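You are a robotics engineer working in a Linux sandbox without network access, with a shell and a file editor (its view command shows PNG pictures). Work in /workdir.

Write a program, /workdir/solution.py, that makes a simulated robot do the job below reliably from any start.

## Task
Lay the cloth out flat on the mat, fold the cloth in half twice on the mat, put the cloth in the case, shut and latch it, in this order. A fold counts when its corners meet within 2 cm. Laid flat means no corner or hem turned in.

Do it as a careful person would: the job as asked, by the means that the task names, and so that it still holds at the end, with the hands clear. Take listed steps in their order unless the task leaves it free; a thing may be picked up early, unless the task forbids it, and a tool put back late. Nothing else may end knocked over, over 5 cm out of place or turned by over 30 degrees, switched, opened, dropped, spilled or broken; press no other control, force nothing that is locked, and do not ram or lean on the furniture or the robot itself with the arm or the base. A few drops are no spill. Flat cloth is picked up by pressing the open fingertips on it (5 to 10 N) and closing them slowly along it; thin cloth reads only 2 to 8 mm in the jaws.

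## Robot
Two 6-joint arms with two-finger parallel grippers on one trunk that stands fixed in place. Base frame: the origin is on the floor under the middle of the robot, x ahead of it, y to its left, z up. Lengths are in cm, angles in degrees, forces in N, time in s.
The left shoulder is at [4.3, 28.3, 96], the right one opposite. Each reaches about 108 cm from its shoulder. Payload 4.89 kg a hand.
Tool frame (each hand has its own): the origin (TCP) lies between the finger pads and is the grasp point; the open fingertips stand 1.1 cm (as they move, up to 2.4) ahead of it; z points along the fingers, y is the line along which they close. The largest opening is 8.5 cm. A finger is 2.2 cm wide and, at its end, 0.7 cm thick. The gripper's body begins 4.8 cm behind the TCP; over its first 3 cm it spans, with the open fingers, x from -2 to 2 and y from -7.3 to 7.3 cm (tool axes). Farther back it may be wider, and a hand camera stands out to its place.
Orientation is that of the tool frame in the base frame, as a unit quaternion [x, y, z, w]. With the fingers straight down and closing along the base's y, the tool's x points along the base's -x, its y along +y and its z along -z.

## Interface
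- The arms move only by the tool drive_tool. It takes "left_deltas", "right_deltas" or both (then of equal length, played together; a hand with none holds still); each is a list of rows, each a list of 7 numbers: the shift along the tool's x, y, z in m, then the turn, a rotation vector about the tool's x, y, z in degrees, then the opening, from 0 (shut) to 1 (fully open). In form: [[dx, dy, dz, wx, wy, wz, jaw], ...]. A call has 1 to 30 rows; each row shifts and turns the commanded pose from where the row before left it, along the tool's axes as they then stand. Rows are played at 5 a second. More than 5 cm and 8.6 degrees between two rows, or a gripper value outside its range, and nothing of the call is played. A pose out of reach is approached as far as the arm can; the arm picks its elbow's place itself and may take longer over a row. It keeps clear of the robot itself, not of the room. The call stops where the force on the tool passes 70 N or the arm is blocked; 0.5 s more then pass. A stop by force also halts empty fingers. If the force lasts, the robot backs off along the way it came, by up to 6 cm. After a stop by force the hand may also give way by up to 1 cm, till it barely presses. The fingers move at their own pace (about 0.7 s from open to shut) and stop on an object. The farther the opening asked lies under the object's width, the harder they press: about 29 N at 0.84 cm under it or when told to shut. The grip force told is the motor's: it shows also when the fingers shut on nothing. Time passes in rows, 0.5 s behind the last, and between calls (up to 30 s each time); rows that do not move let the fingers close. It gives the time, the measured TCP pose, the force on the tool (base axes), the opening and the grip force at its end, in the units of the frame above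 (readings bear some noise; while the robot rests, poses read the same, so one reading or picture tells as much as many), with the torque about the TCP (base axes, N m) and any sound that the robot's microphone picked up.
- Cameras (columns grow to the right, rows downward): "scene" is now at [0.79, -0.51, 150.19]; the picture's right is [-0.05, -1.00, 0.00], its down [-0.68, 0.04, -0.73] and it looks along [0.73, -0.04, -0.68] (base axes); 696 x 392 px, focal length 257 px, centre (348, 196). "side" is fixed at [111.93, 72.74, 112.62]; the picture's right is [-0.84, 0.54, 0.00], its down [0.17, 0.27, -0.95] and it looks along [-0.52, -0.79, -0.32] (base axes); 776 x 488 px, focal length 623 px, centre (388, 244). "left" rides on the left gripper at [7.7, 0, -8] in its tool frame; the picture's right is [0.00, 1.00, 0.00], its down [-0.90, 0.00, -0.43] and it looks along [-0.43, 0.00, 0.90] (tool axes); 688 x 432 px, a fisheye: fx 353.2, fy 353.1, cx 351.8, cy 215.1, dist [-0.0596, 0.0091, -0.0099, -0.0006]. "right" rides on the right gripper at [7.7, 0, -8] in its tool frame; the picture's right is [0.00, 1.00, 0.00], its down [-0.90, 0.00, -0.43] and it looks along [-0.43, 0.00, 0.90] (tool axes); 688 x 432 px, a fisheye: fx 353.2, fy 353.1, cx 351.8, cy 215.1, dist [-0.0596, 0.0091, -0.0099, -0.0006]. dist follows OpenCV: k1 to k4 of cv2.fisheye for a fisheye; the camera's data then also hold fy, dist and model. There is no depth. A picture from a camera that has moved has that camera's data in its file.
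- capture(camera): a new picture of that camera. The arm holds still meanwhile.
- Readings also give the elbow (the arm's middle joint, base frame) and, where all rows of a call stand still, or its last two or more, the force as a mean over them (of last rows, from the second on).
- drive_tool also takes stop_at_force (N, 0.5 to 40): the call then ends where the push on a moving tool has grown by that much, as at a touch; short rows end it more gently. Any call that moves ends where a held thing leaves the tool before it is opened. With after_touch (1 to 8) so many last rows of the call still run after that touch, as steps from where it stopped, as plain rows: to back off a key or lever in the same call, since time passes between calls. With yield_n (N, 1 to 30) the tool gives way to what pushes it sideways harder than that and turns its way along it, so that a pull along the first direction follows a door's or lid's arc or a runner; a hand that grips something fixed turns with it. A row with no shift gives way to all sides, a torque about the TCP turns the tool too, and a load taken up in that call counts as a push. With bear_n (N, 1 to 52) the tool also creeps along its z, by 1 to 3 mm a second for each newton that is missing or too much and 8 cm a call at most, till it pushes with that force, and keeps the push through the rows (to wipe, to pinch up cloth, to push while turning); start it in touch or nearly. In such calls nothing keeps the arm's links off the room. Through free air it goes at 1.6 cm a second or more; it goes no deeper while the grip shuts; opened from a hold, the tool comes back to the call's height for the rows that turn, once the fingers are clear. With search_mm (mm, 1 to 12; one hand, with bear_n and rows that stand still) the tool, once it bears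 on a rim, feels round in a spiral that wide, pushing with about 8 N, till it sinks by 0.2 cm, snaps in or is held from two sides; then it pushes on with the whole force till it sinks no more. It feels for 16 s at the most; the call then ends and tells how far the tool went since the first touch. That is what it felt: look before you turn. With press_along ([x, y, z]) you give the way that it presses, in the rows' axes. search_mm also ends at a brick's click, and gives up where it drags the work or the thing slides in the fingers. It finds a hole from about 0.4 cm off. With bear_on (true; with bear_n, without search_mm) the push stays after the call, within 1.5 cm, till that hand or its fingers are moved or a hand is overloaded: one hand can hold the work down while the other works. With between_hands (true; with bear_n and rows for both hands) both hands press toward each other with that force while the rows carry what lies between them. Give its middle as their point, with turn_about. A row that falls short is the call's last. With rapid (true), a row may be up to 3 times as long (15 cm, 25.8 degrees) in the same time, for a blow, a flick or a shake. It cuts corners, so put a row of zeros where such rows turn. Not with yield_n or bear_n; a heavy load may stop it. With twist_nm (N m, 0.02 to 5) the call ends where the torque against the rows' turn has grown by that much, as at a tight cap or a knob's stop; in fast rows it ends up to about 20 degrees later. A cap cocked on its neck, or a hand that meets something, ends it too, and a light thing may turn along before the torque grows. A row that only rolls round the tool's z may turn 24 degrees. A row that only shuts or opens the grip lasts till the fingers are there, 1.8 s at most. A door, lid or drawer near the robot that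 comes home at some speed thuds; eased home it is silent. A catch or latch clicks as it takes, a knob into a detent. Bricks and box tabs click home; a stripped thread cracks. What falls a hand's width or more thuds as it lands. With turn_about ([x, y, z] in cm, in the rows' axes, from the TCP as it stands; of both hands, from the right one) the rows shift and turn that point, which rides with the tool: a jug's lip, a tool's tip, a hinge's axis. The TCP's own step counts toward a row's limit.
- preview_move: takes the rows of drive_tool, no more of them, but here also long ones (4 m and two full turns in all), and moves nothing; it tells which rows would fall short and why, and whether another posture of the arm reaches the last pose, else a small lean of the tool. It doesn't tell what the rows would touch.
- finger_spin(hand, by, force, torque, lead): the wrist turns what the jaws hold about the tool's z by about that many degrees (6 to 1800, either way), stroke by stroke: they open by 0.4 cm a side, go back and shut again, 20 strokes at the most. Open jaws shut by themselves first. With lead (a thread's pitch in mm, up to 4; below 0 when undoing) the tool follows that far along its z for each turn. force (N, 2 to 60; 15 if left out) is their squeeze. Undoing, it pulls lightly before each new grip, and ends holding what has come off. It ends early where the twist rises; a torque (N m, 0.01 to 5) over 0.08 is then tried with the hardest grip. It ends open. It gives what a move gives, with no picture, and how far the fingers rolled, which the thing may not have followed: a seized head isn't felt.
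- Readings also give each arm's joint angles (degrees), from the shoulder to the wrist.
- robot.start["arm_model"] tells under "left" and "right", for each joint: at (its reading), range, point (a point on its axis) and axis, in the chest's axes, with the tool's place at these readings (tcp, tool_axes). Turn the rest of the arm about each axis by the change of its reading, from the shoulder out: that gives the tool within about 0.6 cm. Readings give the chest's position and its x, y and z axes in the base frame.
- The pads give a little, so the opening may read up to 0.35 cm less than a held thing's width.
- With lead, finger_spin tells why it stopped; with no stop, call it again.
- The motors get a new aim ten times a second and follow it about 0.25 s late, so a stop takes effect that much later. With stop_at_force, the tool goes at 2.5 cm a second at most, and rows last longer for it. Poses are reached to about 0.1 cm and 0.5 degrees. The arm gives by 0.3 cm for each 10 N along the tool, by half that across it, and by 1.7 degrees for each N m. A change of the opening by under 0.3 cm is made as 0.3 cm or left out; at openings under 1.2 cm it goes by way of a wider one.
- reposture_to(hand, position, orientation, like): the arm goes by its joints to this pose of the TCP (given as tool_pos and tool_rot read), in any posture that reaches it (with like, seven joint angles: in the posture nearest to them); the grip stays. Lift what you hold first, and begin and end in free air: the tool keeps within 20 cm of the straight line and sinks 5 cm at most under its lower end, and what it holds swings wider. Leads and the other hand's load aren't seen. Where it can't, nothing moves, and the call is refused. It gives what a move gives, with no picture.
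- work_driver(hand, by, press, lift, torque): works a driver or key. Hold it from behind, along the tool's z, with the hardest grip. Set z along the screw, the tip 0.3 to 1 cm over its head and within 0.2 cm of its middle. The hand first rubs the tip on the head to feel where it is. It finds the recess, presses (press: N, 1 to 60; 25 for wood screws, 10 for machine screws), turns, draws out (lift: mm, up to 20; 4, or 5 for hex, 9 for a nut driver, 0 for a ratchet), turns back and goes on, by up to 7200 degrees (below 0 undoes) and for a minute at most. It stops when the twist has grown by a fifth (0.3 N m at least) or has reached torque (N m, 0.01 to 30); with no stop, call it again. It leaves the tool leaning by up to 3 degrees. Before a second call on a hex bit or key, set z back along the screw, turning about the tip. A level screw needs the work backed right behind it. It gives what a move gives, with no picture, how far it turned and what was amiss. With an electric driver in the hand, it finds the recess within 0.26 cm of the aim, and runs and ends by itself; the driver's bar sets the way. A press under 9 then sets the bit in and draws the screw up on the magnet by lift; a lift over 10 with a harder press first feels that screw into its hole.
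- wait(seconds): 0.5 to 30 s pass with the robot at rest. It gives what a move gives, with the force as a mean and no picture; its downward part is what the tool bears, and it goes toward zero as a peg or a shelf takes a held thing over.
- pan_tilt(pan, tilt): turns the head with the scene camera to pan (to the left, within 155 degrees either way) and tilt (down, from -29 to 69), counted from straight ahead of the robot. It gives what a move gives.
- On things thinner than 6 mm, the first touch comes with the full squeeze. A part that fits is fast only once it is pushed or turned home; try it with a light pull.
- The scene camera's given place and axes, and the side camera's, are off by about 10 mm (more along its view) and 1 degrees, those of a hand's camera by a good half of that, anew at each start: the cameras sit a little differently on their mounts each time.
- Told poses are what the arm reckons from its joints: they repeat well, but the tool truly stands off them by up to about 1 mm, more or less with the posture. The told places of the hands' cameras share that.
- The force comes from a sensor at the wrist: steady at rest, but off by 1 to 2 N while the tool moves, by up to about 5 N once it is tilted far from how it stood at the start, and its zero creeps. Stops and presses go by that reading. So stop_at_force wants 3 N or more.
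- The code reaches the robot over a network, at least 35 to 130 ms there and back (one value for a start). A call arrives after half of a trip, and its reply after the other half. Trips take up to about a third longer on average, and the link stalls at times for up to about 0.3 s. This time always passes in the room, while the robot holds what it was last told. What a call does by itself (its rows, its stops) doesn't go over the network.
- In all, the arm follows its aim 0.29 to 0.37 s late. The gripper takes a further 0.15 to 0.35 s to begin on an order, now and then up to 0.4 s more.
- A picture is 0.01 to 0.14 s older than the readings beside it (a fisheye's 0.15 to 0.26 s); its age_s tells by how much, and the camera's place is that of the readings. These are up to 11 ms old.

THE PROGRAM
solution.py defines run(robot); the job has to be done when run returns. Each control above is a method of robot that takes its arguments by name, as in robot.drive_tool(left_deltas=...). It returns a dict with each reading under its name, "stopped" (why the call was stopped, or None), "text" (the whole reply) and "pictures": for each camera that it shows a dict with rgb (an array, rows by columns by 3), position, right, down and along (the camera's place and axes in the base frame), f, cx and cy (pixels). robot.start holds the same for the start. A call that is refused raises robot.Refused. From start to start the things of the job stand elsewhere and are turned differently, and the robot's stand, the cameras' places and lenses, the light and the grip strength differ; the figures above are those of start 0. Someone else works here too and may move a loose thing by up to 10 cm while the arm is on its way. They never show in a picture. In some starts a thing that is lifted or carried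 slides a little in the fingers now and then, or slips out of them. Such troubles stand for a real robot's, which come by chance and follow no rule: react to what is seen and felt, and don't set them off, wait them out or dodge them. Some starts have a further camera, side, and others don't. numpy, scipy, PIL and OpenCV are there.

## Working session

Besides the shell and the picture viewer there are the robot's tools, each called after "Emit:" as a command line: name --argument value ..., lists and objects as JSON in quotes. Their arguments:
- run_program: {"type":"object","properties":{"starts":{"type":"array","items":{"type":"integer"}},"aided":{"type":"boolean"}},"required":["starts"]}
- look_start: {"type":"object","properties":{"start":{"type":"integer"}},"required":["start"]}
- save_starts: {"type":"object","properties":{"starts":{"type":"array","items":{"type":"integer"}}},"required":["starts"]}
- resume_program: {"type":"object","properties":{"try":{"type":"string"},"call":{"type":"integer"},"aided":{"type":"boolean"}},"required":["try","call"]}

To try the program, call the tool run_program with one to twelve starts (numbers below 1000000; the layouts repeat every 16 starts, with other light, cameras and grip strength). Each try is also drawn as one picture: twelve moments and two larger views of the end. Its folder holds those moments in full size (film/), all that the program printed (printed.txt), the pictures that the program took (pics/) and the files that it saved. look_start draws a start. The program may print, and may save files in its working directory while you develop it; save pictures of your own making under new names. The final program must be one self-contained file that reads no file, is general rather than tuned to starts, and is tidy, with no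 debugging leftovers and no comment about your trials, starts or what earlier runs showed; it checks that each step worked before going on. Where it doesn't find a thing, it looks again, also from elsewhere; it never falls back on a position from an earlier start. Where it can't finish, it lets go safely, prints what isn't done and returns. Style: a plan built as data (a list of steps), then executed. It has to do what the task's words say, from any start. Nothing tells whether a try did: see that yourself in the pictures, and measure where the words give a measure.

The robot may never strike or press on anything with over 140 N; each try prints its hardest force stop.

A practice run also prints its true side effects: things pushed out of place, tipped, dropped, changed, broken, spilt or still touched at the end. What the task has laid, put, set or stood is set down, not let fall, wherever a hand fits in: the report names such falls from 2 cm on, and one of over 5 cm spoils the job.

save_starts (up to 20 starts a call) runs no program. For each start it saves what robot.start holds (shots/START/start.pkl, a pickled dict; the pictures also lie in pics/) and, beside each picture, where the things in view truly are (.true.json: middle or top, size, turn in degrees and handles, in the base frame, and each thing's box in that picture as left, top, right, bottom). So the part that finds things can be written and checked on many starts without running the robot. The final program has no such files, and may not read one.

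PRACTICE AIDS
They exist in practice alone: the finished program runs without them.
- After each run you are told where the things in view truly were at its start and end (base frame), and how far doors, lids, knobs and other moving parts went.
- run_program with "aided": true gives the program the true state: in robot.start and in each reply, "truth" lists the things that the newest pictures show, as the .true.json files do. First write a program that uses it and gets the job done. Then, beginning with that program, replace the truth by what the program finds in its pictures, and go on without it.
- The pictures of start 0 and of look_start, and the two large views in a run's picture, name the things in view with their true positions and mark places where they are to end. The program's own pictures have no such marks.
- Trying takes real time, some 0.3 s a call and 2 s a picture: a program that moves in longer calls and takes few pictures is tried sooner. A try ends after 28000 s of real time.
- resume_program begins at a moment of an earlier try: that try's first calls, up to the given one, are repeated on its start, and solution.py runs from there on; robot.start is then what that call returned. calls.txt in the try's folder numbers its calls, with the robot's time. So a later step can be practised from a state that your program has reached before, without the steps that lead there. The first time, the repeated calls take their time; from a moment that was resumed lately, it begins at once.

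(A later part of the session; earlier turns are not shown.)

```bash
cd /workdir; grep -l "slipped out\|left the tool" runs/0[6-9]*/log.txt runs/10*/log.txt | wc -l; ls -d runs/0[6-9]* runs/10* | wc -l; for f in $(grep -l "left the tool" runs/0[6-9]*/log.txt runs/10*/log.txt); do echo $f; grep -B1 -A1 "left the tool" $f | cut -c1-260 | head -3; done | head -90
```

```text
69
135
runs/072_start9/log.txt
[515 910s]   drive {'bear_n': 20, 'bear_on': True} l [ 67.4  16.9  84.1  17.3  32.8 -38.5] w7.00 F[0.2 0.3 0.6] | r [77.9  7.1 74.2 95.6 -2.5 -0.2] w0.36 F[12.4  2.5 18.8]  
[516 911s]   drive  l [ 67.4  16.9  84.   17.3  32.8 -38.4] w7.00 F[0.3 0.4 0.7] | r [77.2  7.1 74.5 95.6 -3.9 -0.2] w0.00 F[ 0.3  0.9 -0.3] stopped in row 2 (right hand): the held thing left the tool; the commanded pose is now the 
[516 911s] GRIP [('right', 2, 3.8, array([77.2,  7. ]), 0.0, False)]
runs/075_start33/log.txt
[118 220s]   landed [(np.float64(0.29), [0.35, -0.03, 0.05])]
[119 222s]   drive {'bear_n': 10, 'bear_on': True} l [79.6 -3.2 74.4  7.6  0.3  0.3] w3.39 F[-0.1  1.   1.3] | r [ 88.6 -13.7  75.6  89.8  -0.2  -0.1] w0.16 F[ 0.3  0.3 -0.5] stopped in row 4 (left hand): the held thing left the tool; the commanded pose is now
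[120 223s]   drive  l [79.6 -3.2 75.7  7.5  0.3  0.1] w0.13 F[-0.1 -0.2 -0.4] | r [ 88.6 -13.7  75.6  89.8  -0.2  -0.1] w0.16 F[ 0.7  0.3 -0.3]  
runs/075_start34/log.txt
[164 332s]   landed [(np.float64(0.18), [-0.05, 0.15, 0.0])]
[165 334s]   drive {'bear_n': 10, 'bear_on': True} l [76.6 -3.2 74.3 11.9  0.2 -0.6] w2.44 F[-0.1  0.4 -0.5] | r [ 88.7 -21.2  75.5  90.8  -0.3  -0.2] w0.20 F[-0.2  0.5 -0.3] stopped in row 6 (left hand): the held thing left the tool; the commanded pose is now
[166 336s]   drive  l [76.6 -3.3 75.7 11.9  0.2 -0.7] w0.24 F[ 1.2 -1.  -1.3] | r [ 88.7 -21.1  75.5  90.8  -0.2  -0.1] w0.20 F[-0.8  1.5  0. ]  
runs/075_start36/log.txt
[77 144s]   drive {'bear_n': 20, 'bear_on': True} l [  76.2   32.    74.  -128.3    3.6   -2.6] w0.00 F[-3.2  2.6 19.5] | r [ 50.  -47.1 109.1   0.1   0.1  -0.2] w8.51 F[0.5 0.3 0.4]  
[78 145s]   drive  l [  76.1   31.9   74.5 -128.2    3.    -2.6] w0.00 F[0.  0.1 0. ] | r [ 50.  -47.  109.1   0.1   0.1  -0.2] w8.51 F[0.4 0.5 0.4] stopped in row 2 (left hand): the held thing left the tool; the commanded pose is now the  
[78 145s] GRIP [('left', 1.3, 3.8, array([76.1, 31.9]), 0.0, False)]
runs/075_start39/log.txt
[92 176s]   drive {'bear_n': 20, 'bear_on': True} l [ 74.2  10.9  75.7 -90.2   0.1  -0.1] w0.20 F[-0.2 -0.7  0.6] | r [ 78.7 -13.4  74.2 -13.4   1.    3.2] w0.00 F[-3.2 -8.4 19.6]  
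[93 177s]   drive  l [ 74.2  10.9  75.6 -90.2   0.    0. ] w0.20 F[-0.2 -0.3  0.8] | r [ 78.6 -13.2  74.8 -13.4   0.9   3.8] w0.00 F[ 0.7  0.3 -0.2] stopped in row 2 (right hand): the held thing left the tool; the commanded pose is now the 
[93 177s] GRIP [('right', 1.3, 3.8, array([ 78.7, -13.1]), 0.0, False)]
runs/075_start40/log.txt
[152 287s]   landed [(np.float64(0.19), [-0.07, 0.0, 0.01])]
[153 290s]   drive {'bear_n': 10, 'bear_on': True} l [ 71.1   8.8  74.3 -46.7   0.1  -0. ] w0.86 F[-0.3  0.8  1.3] | r [ 73.  -18.  110.1  -0.2   0.1   0.1] w8.50 F[ 0.3  0.2 -0.1] stopped in row 8 (left hand): the held thing left the tool; the commanded pose 
[154 292s]   drive  l [ 71.1   8.8  75.7 -46.7   0.1  -0. ] w0.00 F[-0.1  0.8 -0.2] | r [ 73.  -18.  110.   -0.2   0.1   0.1] w8.50 F[0.6 0.3 0. ]  
runs/075_start42/log.txt
[132 256s] GRIP [('left', 0, 4.455, array([79.9, -5. ]), 0.16, True)]
[133 259s]   drive  l [ 67.7   5.7 101.2 -79.9   0.1   0.1] w0.04 F[ 0.2  0.3 -0.3] | r [ 69.4 -11.3 101.1  89.9   0.7   0.2] w0.24 F[ 0.1 -0.1  0.1] stopped in row 17 (left hand): the held thing left the tool; the commanded pose is now the 
[133 259s] TROUBLE the left hand did not get through (stopped in row 17 (left hand): the held thing left the tool; the commanded pose is now the measured one)
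runs/075_start43/log.txt
[77 142s]   drive {'bear_n': 20, 'bear_on': True} l [ 66.8  25.8  74.  -76.3   4.5   1.1] w0.00 F[-3.7 -1.3 19.6] | r [ 49.9 -47.1 109.3   0.2   0.2   0.3] w8.53 F[-0.2 -0.2  0.4]  
[78 144s]   drive  l [ 66.7  25.9  74.6 -76.3   3.9   1.1] w0.00 F[ 0.3 -0.1  0. ] | r [ 50.  -47.  109.3   0.2   0.2   0.3] w8.53 F[-0.5 -0.4  0.4] stopped in row 2 (left hand): the held thing left the tool; the commanded pose is now the  
[78 144s] GRIP [('left', 1.3, 3.8, array([66.7, 25.9]), 0.0, False)]
runs/075_start44/log.txt
[77 146s]   drive {'bear_n': 20, 'bear_on': True} l [  85.2   46.1   74.2 -105.2   -2.5    0.8] w0.13 F[ 3.2 -2.  18.7] | r [ 50.  -47.  109.1   0.2  -0.    0.2] w8.51 F[-0.5  0.2  0.1]  
[78 148s]   drive  l [  84.8   46.2   74.6 -105.4   -3.5    0.8] w0.07 F[-0.4 -0.6  0.3] | r [ 50.  -47.  109.1   0.2  -0.1   0.2] w8.51 F[-0.5  0.2  0.1] stopped in row 2 (left hand): the held thing left the tool; the commanded pose is now the  
[78 148s] GRIP [('left', 1.3, 3.8, array([84.8, 46.1]), 0.07, True)]
runs/075_start47/log.txt
[112 218s]   drive {'bear_n': 10, 'bear_on': True} l [76.5 -9.1 74.2  1.9 -0.   0.2] w0.00 F[-0.2 -1.   9.7] | r [ 88.7 -21.3  75.6  89.9  -0.3   0.2] w0.29 F[-1.2  0.7  1.7]  
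[113 219s]   drive  l [76.3 -9.1 75.   1.9 -0.   0.2] w0.00 F[ 0.2 -0.8 -0.9] | r [ 88.7 -21.3  75.6  89.9  -0.3   0.2] w0.29 F[-0.9  0.4  1.7] stopped in row 2 (left hand): the held thing left the tool; the commanded pose is now the  
[113 219s] GRIP [('left', 0, 4.455, array([76.3, -9.1]), 0.0, False)]
runs/077_start48/log.txt
[160 320s]   drive {'bear_n': 10, 'bear_on': True} l [  76.4    5.1   74.2 -100.2    0.     0. ] w0.09 F[ 0.3 -1.4  9.4] | r [ 50.  -47.  109.2   0.   -0.3   0.1] w8.53 F[ 0.5 -0.4 -1.1]  
[161 321s]   drive  l [  76.3    5.2   75.2 -100.2    0.     0. ] w0.03 F[-0.1 -0.7 -0.6] | r [ 50.1 -47.  109.2   0.   -0.3   0.1] w8.53 F[ 0.5 -0.1 -1.2] stopped in row 2 (left hand): the held thing left the tool; the commanded pose is now the  
[161 321s] GRIP [('left', 0, 4.119999999999999, array([76.3,  5.2]), 0.03, False)]
runs/077_start50/log.txt
[167 358s]   landed [(np.float64(0.12), [-0.19, -0.16, -0.03])]
[168 362s]   drive {'bear_n': 10, 'bear_on': True} l [  66.9    8.    74.3 -137.5    0.     0. ] w0.76 F[ 1.  -0.2  1.7] | r [ 50.1 -47.1 109.1   0.    0.1  -0.1] w8.53 F[0.3 0.3 0.2] stopped in row 8 (left hand): the held thing left the tool; the commanded po
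[169 363s]   drive  l [  66.9    8.    75.8 -137.5    0.     0. ] w0.13 F[ 0.2 -0.3 -0.6] | r [ 50.1 -47.1 109.1   0.    0.1  -0.1] w8.53 F[0.3 0.7 0.3]  
runs/077_start52/log.txt
[180 368s]   drive {'bear_n': 10, 'bear_on': True} l [ 76.2  10.5  74.3 -20.    0.5  -0.1] w0.76 F[ 3.1  0.7 11.4] | r [ 49.9 -46.9 109.1  -0.3  -0.2   0.2] w8.51 F[1.  1.  0.2]  
[181 369s]   drive  l [ 76.   10.5  75.2 -20.1  -0.   -0.1] w0.00 F[ 0.3  0.3 -0.2] | r [ 49.9 -46.9 109.1  -0.3  -0.2   0.2] w8.51 F[0.7 1.1 0.5] stopped in row 2 (left hand): the held thing left the tool; the commanded pose is now the  
[181 369s] GRIP [('left', 0, 4.835, array([76.1, 10.5]), 0.0, False)]
runs/077_start53/log.txt
[155 331s]   landed [(np.float64(0.59), [-0.14, 0.24, 0.09])]
[156 332s]   drive {'bear_n': 10, 'bear_on': True} l [ 79.   28.9  75.6 -89.7   0.5  -0.2] w0.24 F[ 0.1 -0.4  0.1] | r [86.3  6.1 74.6 99.2 -3.9 20.7] w2.88 F[-0.5  0.7  0. ] stopped in row 5 (right hand): the held thing left the tool; the commanded pose is no
[157 334s]   drive  l [ 79.   28.9  75.6 -89.7   0.5  -0.2] w0.24 F[-0.1 -0.5 -0.1] | r [86.2  6.1 76.1 99.2 -3.7 20.7] w0.20 F[-1.   0.9 -1.3]  
runs/077_start55/log.txt
[167 363s]   drive {'bear_n': 10, 'bear_on': True} l [  75.3   17.8   74.2 -139.1    0.4   -0.3] w0.61 F[ 1.3  0.8 10.4] | r [ 49.8 -46.8 109.1  -0.3   0.1   0.3] w8.51 F[-0.2  0.2  0.1]  
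[168 364s]   drive  l [  75.2   17.8   75.2 -139.1    0.4   -0.3] w0.00 F[ 1.7  0.  -0.3] | r [ 49.8 -46.8 109.1  -0.3   0.1   0.3] w8.51 F[-0.2  0.   0.1] stopped in row 2 (left hand): the held thing left the tool; the commanded pose is now the  
[168 364s] GRIP [('left', 0, 4.445, array([75.3, 17.9]), 0.0, False)]
runs/077_start59/log.txt
[295 638s]   drive {'bear_n': 10, 'bear_on': True} l [79.1 -0.8 74.3  0.2  0.2 -0.3] w0.52 F[ 2.1 -4.6 10.4] | r [ 87.7 -17.8  75.6  90.3  -0.3   0.3] w0.20 F[-3.2  4.5  0.2]  
[296 639s]   drive  l [78.9 -0.6 75.1  0.3 -0.2 -0. ] w0.00 F[-0.8 -0.5 -0.7] | r [ 87.8 -18.   75.7  90.2  -0.2  -0. ] w0.20 F[-0.3  0.1 -0.3] stopped in row 2 (left hand): the held thing left the tool; the commanded pose is now the  
[296 639s] GRIP [('left', 0, 4.445, array([79. , -0.6]), 0.0, False)]
runs/077_start60/log.txt
[291 633s]   drive {'bear_n': 10, 'bear_on': True} l [ 73.9  37.1  75.8 -89.8  -0.    0.2] w0.16 F[ 0.8  0.3 -0.1] | r [ 79.    7.   74.3 102.3   0.3   0.5] w0.00 F[ 0.2  0.9 10.4]  
[292 634s]   drive  l [ 73.9  37.1  75.8 -89.8  -0.    0.2] w0.16 F[0.8 0.  0. ] | r [ 78.9   6.9  75.2 102.3  -0.2  -0. ] w0.00 F[ 0.1 -0.2  0.6] stopped in row 2 (right hand): the held thing left the tool; the commanded pose is now the 
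[292 634s] GRIP [('right', 0, 4.119999999999999, array([78.9,  6.9]), 0.0, False)]
runs/077_start61/log.txt
[100 201s]   drive {'bear_n': 10, 'bear_on': True} l [ 74.   29.1  75.7 -90.2   0.1   0.1] w0.19 F[ 0.  -0.4 -0.1] | r [73.6 -0.4 74.2 76.6  0.3  0.2] w0.49 F[-2.8  0.9 10.5]  
[101 202s]   drive  l [ 74.1  29.1  75.7 -90.2   0.    0.2] w0.19 F[ 0.3 -0.5 -0.4] | r [73.5 -0.4 75.2 76.6  0.2  0.1] w0.00 F[-0.7 -0.2  0.2] stopped in row 2 (right hand): the held thing left the tool; the commanded pose is now the 
[101 202s] GRIP [('right', 0, 4.445, array([73.6, -0.5]), 0.0, False)]
runs/077_start63/log.txt
[139 285s]   drive {'bear_n': 10, 'bear_on': True} l [ 74.9   3.1  74.1 -77.    0.3  -0.1] w0.37 F[-0.1 -0.6  9.6] | r [ 50.1 -47.  109.2  -0.   -0.1  -0.3] w8.51 F[-0.6  0.5  0.4]  
[140 286s]   drive  l [ 74.9   3.2  75.1 -77.    0.1  -0.1] w0.00 F[0.7 0.6 0.9] | r [ 50.1 -47.  109.2  -0.   -0.1  -0.3] w8.51 F[-0.3  0.4  0.6] stopped in row 2 (left hand): the held thing left the tool; the commanded pose is now the  
[140 286s] GRIP [('left', 0, 4.445, array([74.9,  3.2]), 0.0, False)]
runs/079_start48/log.txt
[156 314s]   drive {'bear_n': 10, 'bear_on': True} l [ 73.8  29.1  75.8 -89.8  -0.2   0.4] w0.19 F[ 0.  -0.6  0.4] | r [ 66.8   3.5  74.2 101.8   0.1   0.3] w0.00 F[-0.6  0.8 11.6]  
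[157 315s]   drive  l [ 73.8  29.1  75.8 -89.8  -0.2   0.4] w0.19 F[ 0.3 -0.5  0. ] | r [ 66.6   3.3  75.1 101.8   0.1   0.3] w0.00 F[ 0.4 -0.5 -1. ] stopped in row 2 (right hand): the held thing left the tool; the commanded pose is now the 
[157 315s] GRIP [('right', 0, 4.3, array([66.7,  3.4]), 0.0, False)]
runs/079_start50/log.txt
[142 296s]   drive {'bear_n': 8} l [  73.1   -0.    74.1 -131.2    0.    -0.1] w4.33 F[-0.3 -0.8  8.4] | r [ 87.6 -14.7  75.6  89.4  -0.1  -0.2] w0.20 F[ 0.   0.1 -0.1]  
[143 297s]   drive  l [  73.    -0.    78.6 -131.2   -0.1   -0. ] w4.20 F[ 0.1  0.  -1. ] | r [ 87.6 -14.7  75.6  89.4  -0.1  -0.2] w0.20 F[-0.1  0.  -0.2] stopped in row 2 (left hand): the held thing left the tool; the commanded pose is now the  
[143 297s] TROUBLE a hand did not get through (stopped in row 2 (left hand): the held thing left the tool; the commanded pose is now the measured one)
runs/079_start52/log.txt
[329 681s]   drive {'bear_n': 10, 'bear_on': True} l [ 74.   28.8  75.6 -90.2   0.2   0.1] w0.21 F[ 0.5 -0.3  0.1] | r [79.2  5.2 74.2 90.3  0.1  0.4] w0.00 F[-0.3  1.2 10.2]  
[330 682s]   drive  l [ 74.   28.8  75.6 -90.2   0.2   0.1] w0.21 F[ 0.3 -0.2  0.1] | r [79.2  5.1 75.1 90.3  0.1  0.4] w0.00 F[0.3 0.7 0.3] stopped in row 2 (right hand): the held thing left the tool; the commanded pose is now the 
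[330 682s] GRIP [('right', 0, 4.3, array([79.2,  5.1]), 0.0, False)]
runs/079_start53/log.txt
[82 148s]   landed [(np.float64(-0.02), [0.1, 0.09, 0.01])]
```

```bash
cd /workdir; cp -r dev dev_bak9; ls dev; wc -l dev/p*.py; ls runs | tail -15
```

```text
base.py
build.py
dbg.py
e30.py
e31.py
e32.py
e33.py
e34.py
e35.py
e36.py
e37.py
e38.py
e39.py
e40.py
e41.py
e42.py
e43.py
e44.py
e45.py
e46.py
e47.py
e48.py
e49.py
e50.py
e51.py
e52.py
e53.py
e54.py
e55.py
e56.py
e57.py
e58.py
e59.py
lib.py
lint.py
mont.py
off.py
old
p1_geometry.py
p2_motion.py
p3_vision.py
p4_survey.py
p5_shape.py
p6_grips.py
p7_spread.py
p8_fold.py
p9_case.py
rows.py
x_common.py
  187 dev/p1_geometry.py
  102 dev/p2_motion.py
  360 dev/p3_vision.py
  132 dev/p4_survey.py
  163 dev/p5_shape.py
  269 dev/p6_grips.py
  168 dev/p7_spread.py
  248 dev/p8_fold.py
  233 dev/p9_case.py
 1862 total
102_start89
102_start90
102_start92
103_start100
103_start101
103_start103
103_start104
103_start106
103_start107
103_start108
103_start111
103_start96
103_start97
103_start98
103_start99
```

```bash
cd /workdir/dev; cat p8_fold.py
```

```text
# ---------------------------------------------------------------- folding and stowing

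CREASE_INSET = 2.0             # from the cloth's side to the finger that pinches its middle line
PINCH_HELD = 1.85              # how much of each half a pinch takes into the jaws
END_INSETS = {"left": 1.6, "right": 2.4}    # from the strip's crease and hems to the fingers that take its end
END_HELD = 2.4                 # how far behind the strip's free end those fingers lay the other one
END_ASIDE = 1.4                # and how far from its hems the right ones do
STACK_HELD = 1.8               # how much of the folded cloth is in the jaws on its way to the case
TOW_LENGTH = 11.0              # from the towed corner to the point about which the folded cloth swings
TOW_ANGLE = 50.0               # how far off its diagonal it is pulled while it is to turn
STACK_OVERHANG = 2.0           # how far it is towed over the table's edge


def fold_over(job):
    """Hang the cloth by the edge that is held, trail half of it onto the mat, and lay that edge on the free one."""
    mat, span, hem, y = job.mat, hand_span(job), near_line(job), min(middle_line(job) - 4, 6)
    far = hem + job.side - 1.5
    hang_abreast(job, (hem + 3, y, job.side + 1, 0), span)
    carry(job, abreast(job, [(hem - 4, y, job.side + 0.5, -15)], span), 10)
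    DBG.photo(job); DBG.cloth("hanging"); DBG.log("hand z", job.hands.pose("left")[2])  #DBG
    carry(job, abreast(job, [(hem - 3, y, job.side - 1.5, -20), (hem + 9, y, job.side - 6, -20), (far - 5, y, 8, 0),
                             (far, y, 5, 0)], span), 10)
    carry(job, abreast(job, [(hem + 19, y, 8.5, 0), (hem + 13, y, 9.5, 8)], span), 9)

    views = job.eyes.look(*HANDS)
    lower = Shape(job, views, Grid(mat.place(hem, y), (14, 44), 0.1))
    ends = lower.quad()[[0, 3]]
    DBG.cloth("half laid"); DBG.log("ends", ends.ravel(), [job.hands.pose(h)[:3] for h in HANDS]); DBG.top("hemboth", lower.grid, mat.z + 0.2, views, ends)  #DBG
    if abs(distance(*ends) - job.side / 2) > 2.2:
        raise Trouble("the free edge does not lie straight")
    along = unit(ends[0] - ends[1])
    inward = -across(along)
    middle = ends[1] + (END_ASIDE + span / 2) * along + END_HELD * inward
    carry(job, {hand: [hem_pose(job, hand, middle + SIDE[hand] * span / 2 * along + back * inward, height, lean, span, inward)
                       for back, height, lean in ((5, 6.5, 38), (1.2, 3.6, 48), (0, 1.9, 50))] for hand in HANDS}, 7)
    DBG.cloth("over"); DBG.log("hands", [job.hands.pose(h)[:3] for h in HANDS])  #DBG
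    slip_off(job, -inward, *HANDS)
    DBG.photo(job); DBG.cloth("laid")  #DBG
    job.shape = look_at_cloth(job, middle + (job.side / 4 - END_HELD) * inward)


def halves(shape, point, ahead, length):
    """How far the cloth reaches from a point toward the near and the far hem, each about so far away."""
    return np.array([way @ (shape.edge_near(point + length * way, -way) - point) for way in (-ahead, ahead)])


def pinch_middle(job, shape):
    """Pinch the flat cloth at both ends of its middle line, so that both halves are equally long."""
    corners = shape.corners()
    ends = {"left": corners[:2].mean(axis=0), "right": corners[2:].mean(axis=0)}
    along = unit(ends["left"] - ends["right"])
    ahead = -across(along)

    def grips_at(points):
        return {hand: Grip(job, hand, point, ahead, facing=90) for hand, point in points.items()}

    points = {hand: end - SIDE[hand] * CREASE_INSET * along for hand, end in ends.items()}
    for hand, close in look_closely(job, grips_at(points), 36).items():
        outward = SIDE[hand] * along
        point = close.edge_near(ends[hand], -outward) - CREASE_INSET * outward
        near, far = halves(close, point, ahead, job.side / 2)
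        DBG.log("  halves", hand, round(near, 2), round(far, 2), point - points[hand]); DBG.top("middle", close.grid, job.mat.z, close.views, [point])  #DBG
        points[hand] = point + ((far - near) / 2 + 0.1) * ahead    # the near half will lie outside the bend
    grips = grips_at(points)
    close_grips(job, grips)
    DBG.cloth("pinched")  #DBG
    try:
        for hand, view in zip(HANDS, job.eyes.look(*HANDS)):
            point = job.hands.pose(hand)[:2]
            close = Shape(job, [view], Grid(point, 36, 0.1))
            DBG.top("pinched", close.grid, job.mat.z, close.views, [point])  #DBG
            lengths = halves(close, point - 3 * SIDE[hand] * along, ahead, job.side / 2 - 2.3)
            DBG.log("  halves after", hand, point, lengths)  #DBG
            if job.hands.thickness(hand) < 0.175 or np.ptp(lengths) > 0.85 + 0.04 * job.setbacks:
                raise Trouble("the fingers did not take the cloth by its very middle")
    except Trouble:
        put_back(job, grips)
        raise


def by_crease(job, *stations):
    """Routes for both hands on the crease, through stations (x, y, height, turn) over the mat."""
    span = hand_span(job)
    routes = {hand: [] for hand in HANDS}
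    for x, y, height, turn in stations:
        line = heading(job.mat.yaw + 90 + turn)
        steps = {hand: pose(job.mat.place(x, y) + SIDE[hand] * span / 2 * line, job.mat.z + height, job.mat.yaw + 90 + turn)
                 for hand in HANDS}
        leans = [job.hands.arm[hand].within_reach(step, line) - step for hand, step in steps.items()]
        for hand in HANDS:
            routes[hand].append(steps[hand] + sum(leans))    # leaning alike keeps the wrists apart
    return routes


def trailing(drop, length):
    """Distances to go and heights of a crease whose hems first graze the table, which combs them out."""
    return zip(length * np.array([1, 0.68, 0.4, 0.14, 0]), (drop - 0.1, drop - 1.3, drop - 5, 3, 0.8))


def fold_first(job):
    """Lift the cloth by its middle line, so that it hangs in half, and trail it onto the mat."""
    shape = current_shape(job)
    pinch_middle(job, shape)
    (x, y), hem, drop = job.mat.local(shape.middle), near_line(job), job.side / 2 - PINCH_HELD
    line = middle_line(job) / 3
    carry(job, by_crease(job, (x, y, drop + 2, 0)), 8)
    DBG.cloth("lifted"); DBG.photo(job)  #DBG
    carry(job, by_crease(job, (hem - 5, line, drop + 1.5, 0)), 10)
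    DBG.cloth("before comb"); DBG.photo(job)  #DBG
    carry(job, by_crease(job, *((hem + 16 - short, line, height, 0) for short, height in trailing(drop, 20.5))), 7)
    job.hands.wait(1.5)
    DBG.cloth("fold 1"); DBG.photo(job)  #DBG
    turn_strip(job)


def strip_line(job):
    """The y in the mat's axes at which the strip is laid end on, so that the left hand reaches its far end upright."""
    return np.interp(job.mat.place(job.brink, 0)[0], (58, 63), (14, 19)) - job.mat.centre[1]


def turn_strip(job):
    """Lift the strip by its crease, turn it end on with the better smoothed half below, and draw that end over the edge."""
    hands, drop = job.hands, job.side / 2 - PINCH_HELD
    x, y = job.mat.local((hands.pose("left") + hands.pose("right"))[:2] / 2)
    inner, outer = job.brink + 0.7 + job.side / 2, job.brink - OVERHANG + 0.2 + job.side / 2
    line = strip_line(job) + job.side / 4 - PINCH_HELD
    lifted, hanging = np.array([x - 2, y, drop + 2, 0]), np.array([inner, line - 22, drop + 1.5, -90])
    carry(job, by_crease(job, (x, y, 5, 0), lifted), 8)
    DBG.cloth("lifted"); DBG.photo(job)  #DBG
    carry(job, by_crease(job, *np.linspace(lifted, hanging, 7)[1:]), 10)
    DBG.cloth("turned"); DBG.photo(job)  #DBG
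    carry(job, by_crease(job, *((inner, line - 4 - short, height, -90) for short, height in trailing(drop, 17.5))), 7)
    DBG.cloth("down"); DBG.photo(job)  #DBG
    carry(job, by_crease(job, (outer, line, 0.8, -90)), 5)
    DBG.cloth("drawn")  #DBG
    hands.go(by_crease(job, (outer, line + 1.2, 1.0, -90)), 3, dict.fromkeys(HANDS, 3.0))
    hands.go(by_crease(job, (outer, line + 4, 1.6, -90), (outer, line + 4.5, 8, -90)), 6)
    DBG.cloth("released"); DBG.photo(job)  #DBG
    job.rise(*HANDS)


def fold_second(job):
    """Fold the strip's near end onto the far one."""
    places = {hand: strip_line(job) + SIDE[hand] * (job.side / 4 - END_INSETS[hand]) for hand in HANDS}
    job.rest("right")
    job.travel({hand: at_height(route[0], job.mat.z + 12) for hand, route in at_brink(job, places, (7, 2, 5)).items()})
    places, _ = view_overhang(job, places, END_INSETS)
    places["left"] = max(places["left"], places["right"] + 9.3)
    if not any(grip_overhang(job, places, 0.175) for _ in range(2)):
        raise Trouble("the fingers did not get hold of both layers")
    fold_over(job)
    DBG.store("folded", job, job.shape.views)  #DBG
    if corner_spread(job, job.shape, 3) > 1.9 or job.mat.overhang(job.shape.contour).max() > 0:
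        raise Trouble("the corners do not meet on the mat")


def tow_to_brink(job, shape):
    """Tow the folded cloth round by its closed corner, till its first crease juts over the table's edge.

    It follows the hand like a trailer, and no layer shifts.  Give the y of that crease's middle.
    """
    hands, mat = job.hands, job.mat
    corners = shape.corners()
    inward = unit(corners[3] - corners[1])

    def straddle(corner):
        return {"right": Grip(job, "right", corner + 1.5 * inward, across(inward), 6.2, facing=45)}

    close = look_closely(job, straddle(corners[1]))["right"]
    if close.gaps(corners[1:2])[0] > 1.8 or close.tip_near(corners[1], 3.0) is None:
        raise Trouble("the cloth is no longer where it was")
    grips = straddle(corners[1])
    if not close_grips(job, grips):
        put_back(job, grips)
        raise Trouble("the fingers did not get hold of the corner")
    point, route = grips["right"].point, []
    yaws, turn = np.linspace(grips["right"].yaw, mat.yaw + 140, 9, retstep=True)
    for yaw in yaws[1:]:
        point = point + heading(yaw - turn / 2 + TOW_ANGLE) * np.radians(turn) * TOW_LENGTH / heading(TOW_ANGLE)[1]
        route.append(pose(point, mat.z + 0.6, yaw))
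    slant = mat.place(-1, 0.7) - mat.place(0, 0)    # pulled this way, it hardly turns
    point = point + (mat.local(point)[0] - job.brink - 3) * slant
    carry(job, {"right": [*route, pose(point, mat.z + 0.6, mat.yaw + 136)]}, 6)
    for overhang in (STACK_OVERHANG / 2, STACK_OVERHANG):
        crease = mat.place(*(mat.local(point) + (-1.1, 1.1 - job.side / 4)))
        close = Shape(job, job.eyes.look("right"), Grid(crease, 12, 0.1), mat.z + 0.3)
        x, y = mat.local(close.edge_near(crease, heading(mat.yaw)))
        point = point + (x - job.brink + overhang) * slant
        DBG.top("crease", close.grid, mat.z + 0.3, close.views, [crease, mat.place(x, y)]); DBG.cloth("near brink"); DBG.log("crease at", round(job.brink - x, 2))  #DBG
        carry(job, {"right": pose(point, mat.z + 0.6, mat.yaw + 136)}, 4)
    hands.play({"right": [hands.pose("right")] * 4}, {"right": [1.5, 3, 4.5, 6]})
    hands.go({"right": shifted(hands.pose("right"), z=9)})
    DBG.cloth("towed"); DBG.photo(job)  #DBG
    return y + 1


def take_stack(job, y):
    """Take all layers of the folded cloth by the crease that juts over the table's edge, and let it hang."""
    places = {"right": y}
    job.hands.go({"right": at_height(at_brink(job, places, (7, 2, 5))["right"][0], job.mat.z + 10)})
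    places, _ = view_overhang(job, places, {"right": job.side / 4})
    if not any(grip_overhang(job, places, height=0.5) for _ in range(2)):
        raise Trouble("the fingers did not get hold of the folded cloth")
    ahead = heading(job.mat.yaw)
    carry(job, {"right": [pose(job.mat.place(job.brink + x, places["right"]), job.mat.z + height, job.mat.yaw + 90, lean * ahead)
                          for x, height, lean in ((2, 6, 42), (7, 11, 15), (10, 16, 0))]}, 8)
    DBG.cloth("hanging"); DBG.photo(job)  #DBG


def lay_in_case(job):
    """Trail the hanging cloth over the far wall into the case, and wipe the held edge down."""
    hands = job.hands

    def inside(back, height, lean=0.0):
        tail = heading(job.case.yaw - 90)
        return pose(job.case.centre + back * tail, job.case.z + 0.4 + height, wrap(job.case.yaw - 180), lean * tail)

    start = STACK_HELD + 0.6 - job.side / 4
    carry(job, {"right": [at_height(hands.pose("right"), job.safe_z - 6), at_height(inside(12, 0), job.safe_z - 6)]})
    if not case_is_in_place(job):
        find_case(job)
        carry(job, {"right": [at_height(inside(12, 0), job.safe_z)]})
    carry(job, {"right": [inside(12, 14.5, 5), inside(start + 6.5, 8.5, 15)]}, 7)
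    DBG.photo(job); DBG.cloth("over the wall")  #DBG
    carry(job, {"right": [inside(start + 2, 5, 18), inside(start, 1.3, 14)]}, 6)
    DBG.photo(job); DBG.cloth("set down")  #DBG
    hands.go({"right": inside(start - 0.5, 1.5, 9)}, 3, {"right": 1.6})
    hands.go({"right": [inside(start - 1.5, 1.8, 0), inside(start - 1.5, 9)]}, 5)
    DBG.photo(job)  #DBG


def stow_cloth(job):
    """Put the folded cloth in the case."""
    shape = current_shape(job)
    job.rest("left")
    find_case(job)
    take_stack(job, tow_to_brink(job, shape))
    lay_in_case(job)
    case, views = job.case, []
    for turn in (180, 90):
        job.travel({"right": job.view_pose(case.centre, 30, wrap(case.yaw - turn))}, {"right": FULL_OPENING})
        views += job.eyes.look("right")
    shape = Shape(job, views, Grid(case.centre, 30, 0.12), case.z + 0.6)
    DBG.cloth("stowed"); DBG.store("stowed", job, views); DBG.top("stowed", shape.grid, case.z + .6, shape.views, [], [case.box_corners()[[0, 2, 6, 4]]])  #DBG
    if shape.area < 0.15 * job.side ** 2 or outside_hull(shape.contour, case.box_corners()[:, :2]).max() > 0.5:
        raise Trouble("the cloth does not lie in the case")
    if corner_spread(job, shape, 1) > 2.5:
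        raise Trouble("the cloth has come unfolded in the case")
```

```bash
cd /workdir/dev; cat p1_geometry.py p2_motion.py
```

```text
"""Spread a cloth on the mat, fold it twice, put it in the case, shut and latch the case.

Lengths are in cm and angles in degrees, in the robot's base frame.  A hand's pose is the
vector (x, y, z, yaw, lean_x, lean_y): the place of the shut fingertips, the way from the
hand camera to the fingers (they close across it), and how far the fingers lean from straight down.
"""
from dataclasses import dataclass, replace

import cv2
import numpy as np
from scipy.optimize import least_squares
from scipy.spatial.transform import Rotation

HANDS = ("left", "right")
SIDE = {"left": 1, "right": -1}
OTHER = {"left": "right", "right": "left"}
FULL_OPENING = 8.5
TIP = 2.5                      # shut fingertips ahead of the TCP
ROW_TIME = 0.2
TABLE_GUESS = 74.0             # only for the first look; the height is then felt


class Trouble(Exception):
    """A step did not come out as it should, and has to be tried again."""


# ---------------------------------------------------------------- geometry

def unit(vector):
    vector = np.asarray(vector, float)
    return vector / max(np.linalg.norm(vector), 1e-9)


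def heading(angle):
    return np.array([np.cos(np.radians(angle)), np.sin(np.radians(angle))])


def bearing(vector):
    return float(np.degrees(np.arctan2(vector[1], vector[0])))


def wrap(angle, period=360.0):
    return (angle + period / 2) % period - period / 2


def across(vector):
    """The vector turned a quarter turn to the left."""
    return np.array([-vector[1], vector[0]])


def distance(a, b):
    return float(np.linalg.norm(np.asarray(a) - np.asarray(b)))


def pose(xy, z, yaw=0.0, lean=(0.0, 0.0)):
    return np.array([xy[0], xy[1], z, yaw, lean[0], lean[1]], float)


def shifted(hand_pose, x=0.0, y=0.0, z=0.0):
    return hand_pose + np.array([x, y, z, 0, 0, 0])


def at_height(hand_pose, z):
    return shifted(hand_pose, z=z - hand_pose[2])


def tip_retreat(opening):
    """How far the open fingertips stand behind the shut ones."""
    return 1.4 * (opening / FULL_OPENING) ** 2.3


def lean_matrix(lean):
    return Rotation.from_rotvec([lean[1], -lean[0], 0], degrees=True).as_matrix()


def tool_frame(hand_pose):
    """TCP and tool axes of a pose."""
    c, s = heading(hand_pose[3])
    axes = lean_matrix(hand_pose[4:]) @ np.array([[-c, -s, 0], [-s, c, 0], [0, 0, -1]])
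    return hand_pose[:3] - TIP * axes[:, 2], axes


def pose_of(tcp, axes):
    along = axes[:, 2]
    lean = unit(along[:2]) * np.degrees(np.arccos(np.clip(-along[2], -1, 1)))
    upright = lean_matrix(lean).T @ axes
    tip = tcp + TIP * along
    return pose(tip, tip[2], bearing(-upright[:, 0]), lean)


def edge_pose(tip, inward, along, lean, slant=0.0, opening=0.0, roll=0.0):
    """Jaws round a free edge with the lower fingertip at a point; they lean inward and slant along the edge."""
    c, s = heading(lean)
    down, up, along = np.append(s * inward, -c), np.append(c * inward, s), np.append(along, 0)
    c, s = heading(slant)
    z, x = c * down + s * along, s * down - c * along
    c, s = heading(roll)
    up, x = c * up + s * x, c * x - s * up
    return pose_of(tip + opening / 2 * up + (tip_retreat(opening) - TIP) * z, np.column_stack([x, np.cross(z, x), z]))


def segment_distances(points, a, b):
    share = np.clip((points - a) @ (b - a) / max((b - a) @ (b - a), 1e-9), 0, 1)
    return np.linalg.norm(points - a - share[:, None] * (b - a), axis=1)


def outside_hull(points, corners):
    """How far each point lies outside the corners' convex hull (negative inside)."""
    hull = corners[cv2.convexHull(corners.astype(np.float32), returnPoints=False)[:, 0]]
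    edges = np.roll(hull, -1, axis=0) - hull
    normals = np.column_stack([edges[:, 1], -edges[:, 0]])
    normals /= np.maximum(np.linalg.norm(normals, axis=1, keepdims=True), 1e-9)
    return (points @ normals.T - (hull * normals).sum(axis=1)).max(axis=1)


class Arm:
    """Reach and bulk of one arm, worked out from the robot's own model."""

    def __init__(self, hand, start):
        model = start["arm_model"][hand]
        point, axis = np.array(model["point"]), np.array(model["axis"])
        self.side = SIDE[hand]
        self.base = point[0] + start["chest position"]
        self.upper = np.linalg.norm(np.cross(point[3] - point[1], axis[1]))
        self.fore = np.linalg.norm(np.cross(point[4] - point[3], axis[1]))
        self.offset = abs((point[5] - point[0]) @ axis[1])
        self.wrist = abs((point[6] - point[5]) @ axis[5])
        self.tool = abs((model["tcp"] - point[5]) @ axis[6])

    def joints(self, hand_pose):
        """The arm's heading, and the crossing points of its last three axes."""
        tcp, axes = tool_frame(hand_pose)
        last = tcp - self.tool * axes[:, 2]
        out = (last - self.base)[:2]
        turn = bearing(out) + self.side * np.degrees(np.arcsin(self.offset / np.linalg.norm(out)))
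        lateral = np.append(across(heading(turn)), 0)
        middle = last - self.wrist * unit(np.cross(axes[:, 2], lateral))
        return turn, middle + self.side * self.offset * lateral, middle, last

    def slack(self, hand_pose):
        """How much farther the arm could stretch."""
        return self.upper + self.fore - distance(self.joints(hand_pose)[1], self.base)

    def can_roll(self, hand_pose):
        return abs(hand_pose[3] - self.joints(hand_pose)[0]) < 160 and abs(hand_pose[3]) < 176

    def can_follow(self, route):
        return all(self.slack(step) > 2.0 and self.can_roll(step) for step in route)

    def within_reach(self, hand_pose, way=None):
        """The pose, leant just enough to be reached: outward, or along the given way."""
        outward = unit(hand_pose[:2] - self.base[:2])
        way = outward if way is None else way * np.sign(way @ outward or 1)
        leant = hand_pose.copy()
        for _ in range(55):
            if self.slack(leant) > 2.0:
                break
            leant[4:] += way
        return leant

    def drawn_in(self, hand_pose):
        """The pose, moved toward the shoulder just enough to be reached as it is."""
        step = unit(self.base[:2] - hand_pose[:2])
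        while self.slack(hand_pose) <= 2.0:
            hand_pose = shifted(hand_pose, *step)
        return hand_pose

    def clearance(self, hand_pose, points):
        """Least gap between the points and the arm, from the elbow to the gripper's body."""
        _, first, middle, last = self.joints(hand_pose)
        tcp, axes = tool_frame(hand_pose)
        span = min(distance(first, self.base), self.upper + self.fore - 0.01)
        line = unit(first - self.base)
        part = (span ** 2 + self.upper ** 2 - self.fore ** 2) / (2 * span)
        upward = unit(np.array([0, 0, 1]) - line[2] * line)
        elbow = self.base + part * line + np.sqrt(self.upper ** 2 - part ** 2) * upward
        capsules = [
            (elbow, first, 4.5),
            (first + 2.5 * unit(first - middle), middle, 4.3),
            (middle + 2.5 * unit(middle - last), last, 4.3),
            (last - 2.5 * axes[:, 2], tcp - 12 * axes[:, 2], 4.3),
            (tcp + axes @ (0, -4, -7.5), tcp + axes @ (0, 4, -7.5), 2.8),
            (tcp + axes @ (4, 0, -12), tcp + axes @ (8.5, 0, -9.5), 2.8),
        ]
        return min(segment_distances(points, a, b).min() - radius for a, b, radius in capsules)


# ---------------------------------------------------------------- motion

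class Hands:
    """Both hands: their latest readings and their moves."""

    def __init__(self, robot):
        self.robot = robot
        self.reading = robot.start
        self.arm = {hand: Arm(hand, robot.start) for hand in HANDS}
        self.opening = {hand: min(self.width(hand), FULL_OPENING) for hand in HANDS}
        self.empty = dict.fromkeys(HANDS, 0.0)     # what the jaws read when shut on nothing

    def frame(self, hand):
        return (np.array(self.reading[hand + "_tool_pos"], float),
                Rotation.from_quat(self.reading[hand + "_tool_rot"]).as_matrix())

    def pose(self, hand):
        return pose_of(*self.frame(hand))

    def width(self, hand):
        return self.reading[hand + "_width"]

    def force(self, hand):
        return np.array(self.reading.get(hand + "_mean force", self.reading[hand + "_ft_force"]))

    def thickness(self, hand):
        return self.width(hand) - self.empty[hand]

    def holds(self, hand):
        return self.opening[hand] == 0 and self.thickness(hand) > 0.055

    def busy(self):
        return [hand for hand in HANDS if self.holds(hand)]

    def heard(self, sound):
        return any(line.startswith("heard") and sound in line for line in self.reading["text"].splitlines())

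    def wait(self, seconds=0.5):
        self.reading = self.robot.wait(seconds=seconds)

    def play(self, tracks, openings=None, **options):
        """Drive the hands through equally long lists of poses; tell why that stopped, if it did."""
        rows = {}
        for hand, track in tracks.items():
            widths = np.broadcast_to((openings or self.opening).get(hand, self.opening[hand]), len(track))
            tcp, axes = self.frame(hand)
            rows[hand] = []
            for step, width in zip(track, widths):
                new_tcp, new_axes = tool_frame(step)
                turn = Rotation.from_matrix(axes.T @ new_axes).as_rotvec(degrees=True)
                row = [*(axes.T @ (new_tcp - tcp) / 100), *turn, width / FULL_OPENING]
                rows[hand].append([float(value) for value in row])
                tcp, axes = new_tcp, new_axes
            self.opening[hand] = float(widths[-1])
        for first in range(0, len(track), 30):
            deltas = {hand + "_deltas": part[first:first + 30] for hand, part in rows.items()}
            self.reading = self.robot.drive_tool(**deltas, **options)
            DBG.drive(self, options)  #DBG
            if self.reading["stopped"]:
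                return self.reading["stopped"]
        return None

    def trace(self, routes, speed=18.0, openings=None, **options):
        """Move smoothly from where the hands are through their routes (as many poses each)."""
        knots = {hand: np.array([self.pose(hand), *route]) for hand, route in routes.items()}
        legs = 1e-3
        for route in knots.values():
            steps = np.diff(route, axis=0)
            turn = np.abs(steps[:, 3]) + np.linalg.norm(steps[:, 4:], axis=1)
            legs = np.maximum(legs, np.maximum(np.linalg.norm(steps[:, :3], axis=1) / speed, turn / 36))
        times = np.concatenate([[0], np.cumsum(legs)])
        count = int(np.ceil(times[-1] / ROW_TIME))
        pace = np.array([0.35, 0.7] + [1] * (count - 2) + [0.7, 0.35] if count > 2 else [1] * count)
        moments = np.cumsum(pace) / pace.sum() * times[-1]
        tracks = {hand: np.column_stack([np.interp(moments, times, column) for column in route.T])
                  for hand, route in knots.items()}
        return self.play(tracks, openings, **options)

    def go(self, routes, speed=18.0, openings=None):
        """Move through free air, leaning where the reach needs it, and make sure of arriving."""
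        routes = {hand: [self.arm[hand].within_reach(step) for step in np.atleast_2d(route)]
                  for hand, route in routes.items()}
        for _ in range(2):
            stopped = self.trace(routes, speed, openings)
            if stopped and "left the tool" in stopped and not any(map(self.holds, routes)):
                continue
            routes = {hand: route[-1:] for hand, route in routes.items()}
            short = max(distance(self.pose(hand)[:3], route[0][:3]) for hand, route in routes.items())
            if stopped or not 0.8 < short < 4:
                break
        if stopped or short > 1.5:
            raise Trouble(f"a hand did not get through ({stopped or 'fell short'})")

    def set_opening(self, openings):
        self.play({hand: [self.pose(hand)] for hand in openings}, openings)

    def touch(self, targets, force=4.0, speed=2.5):
        """Creep toward the targets until something is felt; tell whether it was."""
        routes = {hand: [target] for hand, target in targets.items()}
        return self.trace(routes, speed, stop_at_force=force) is not None
```

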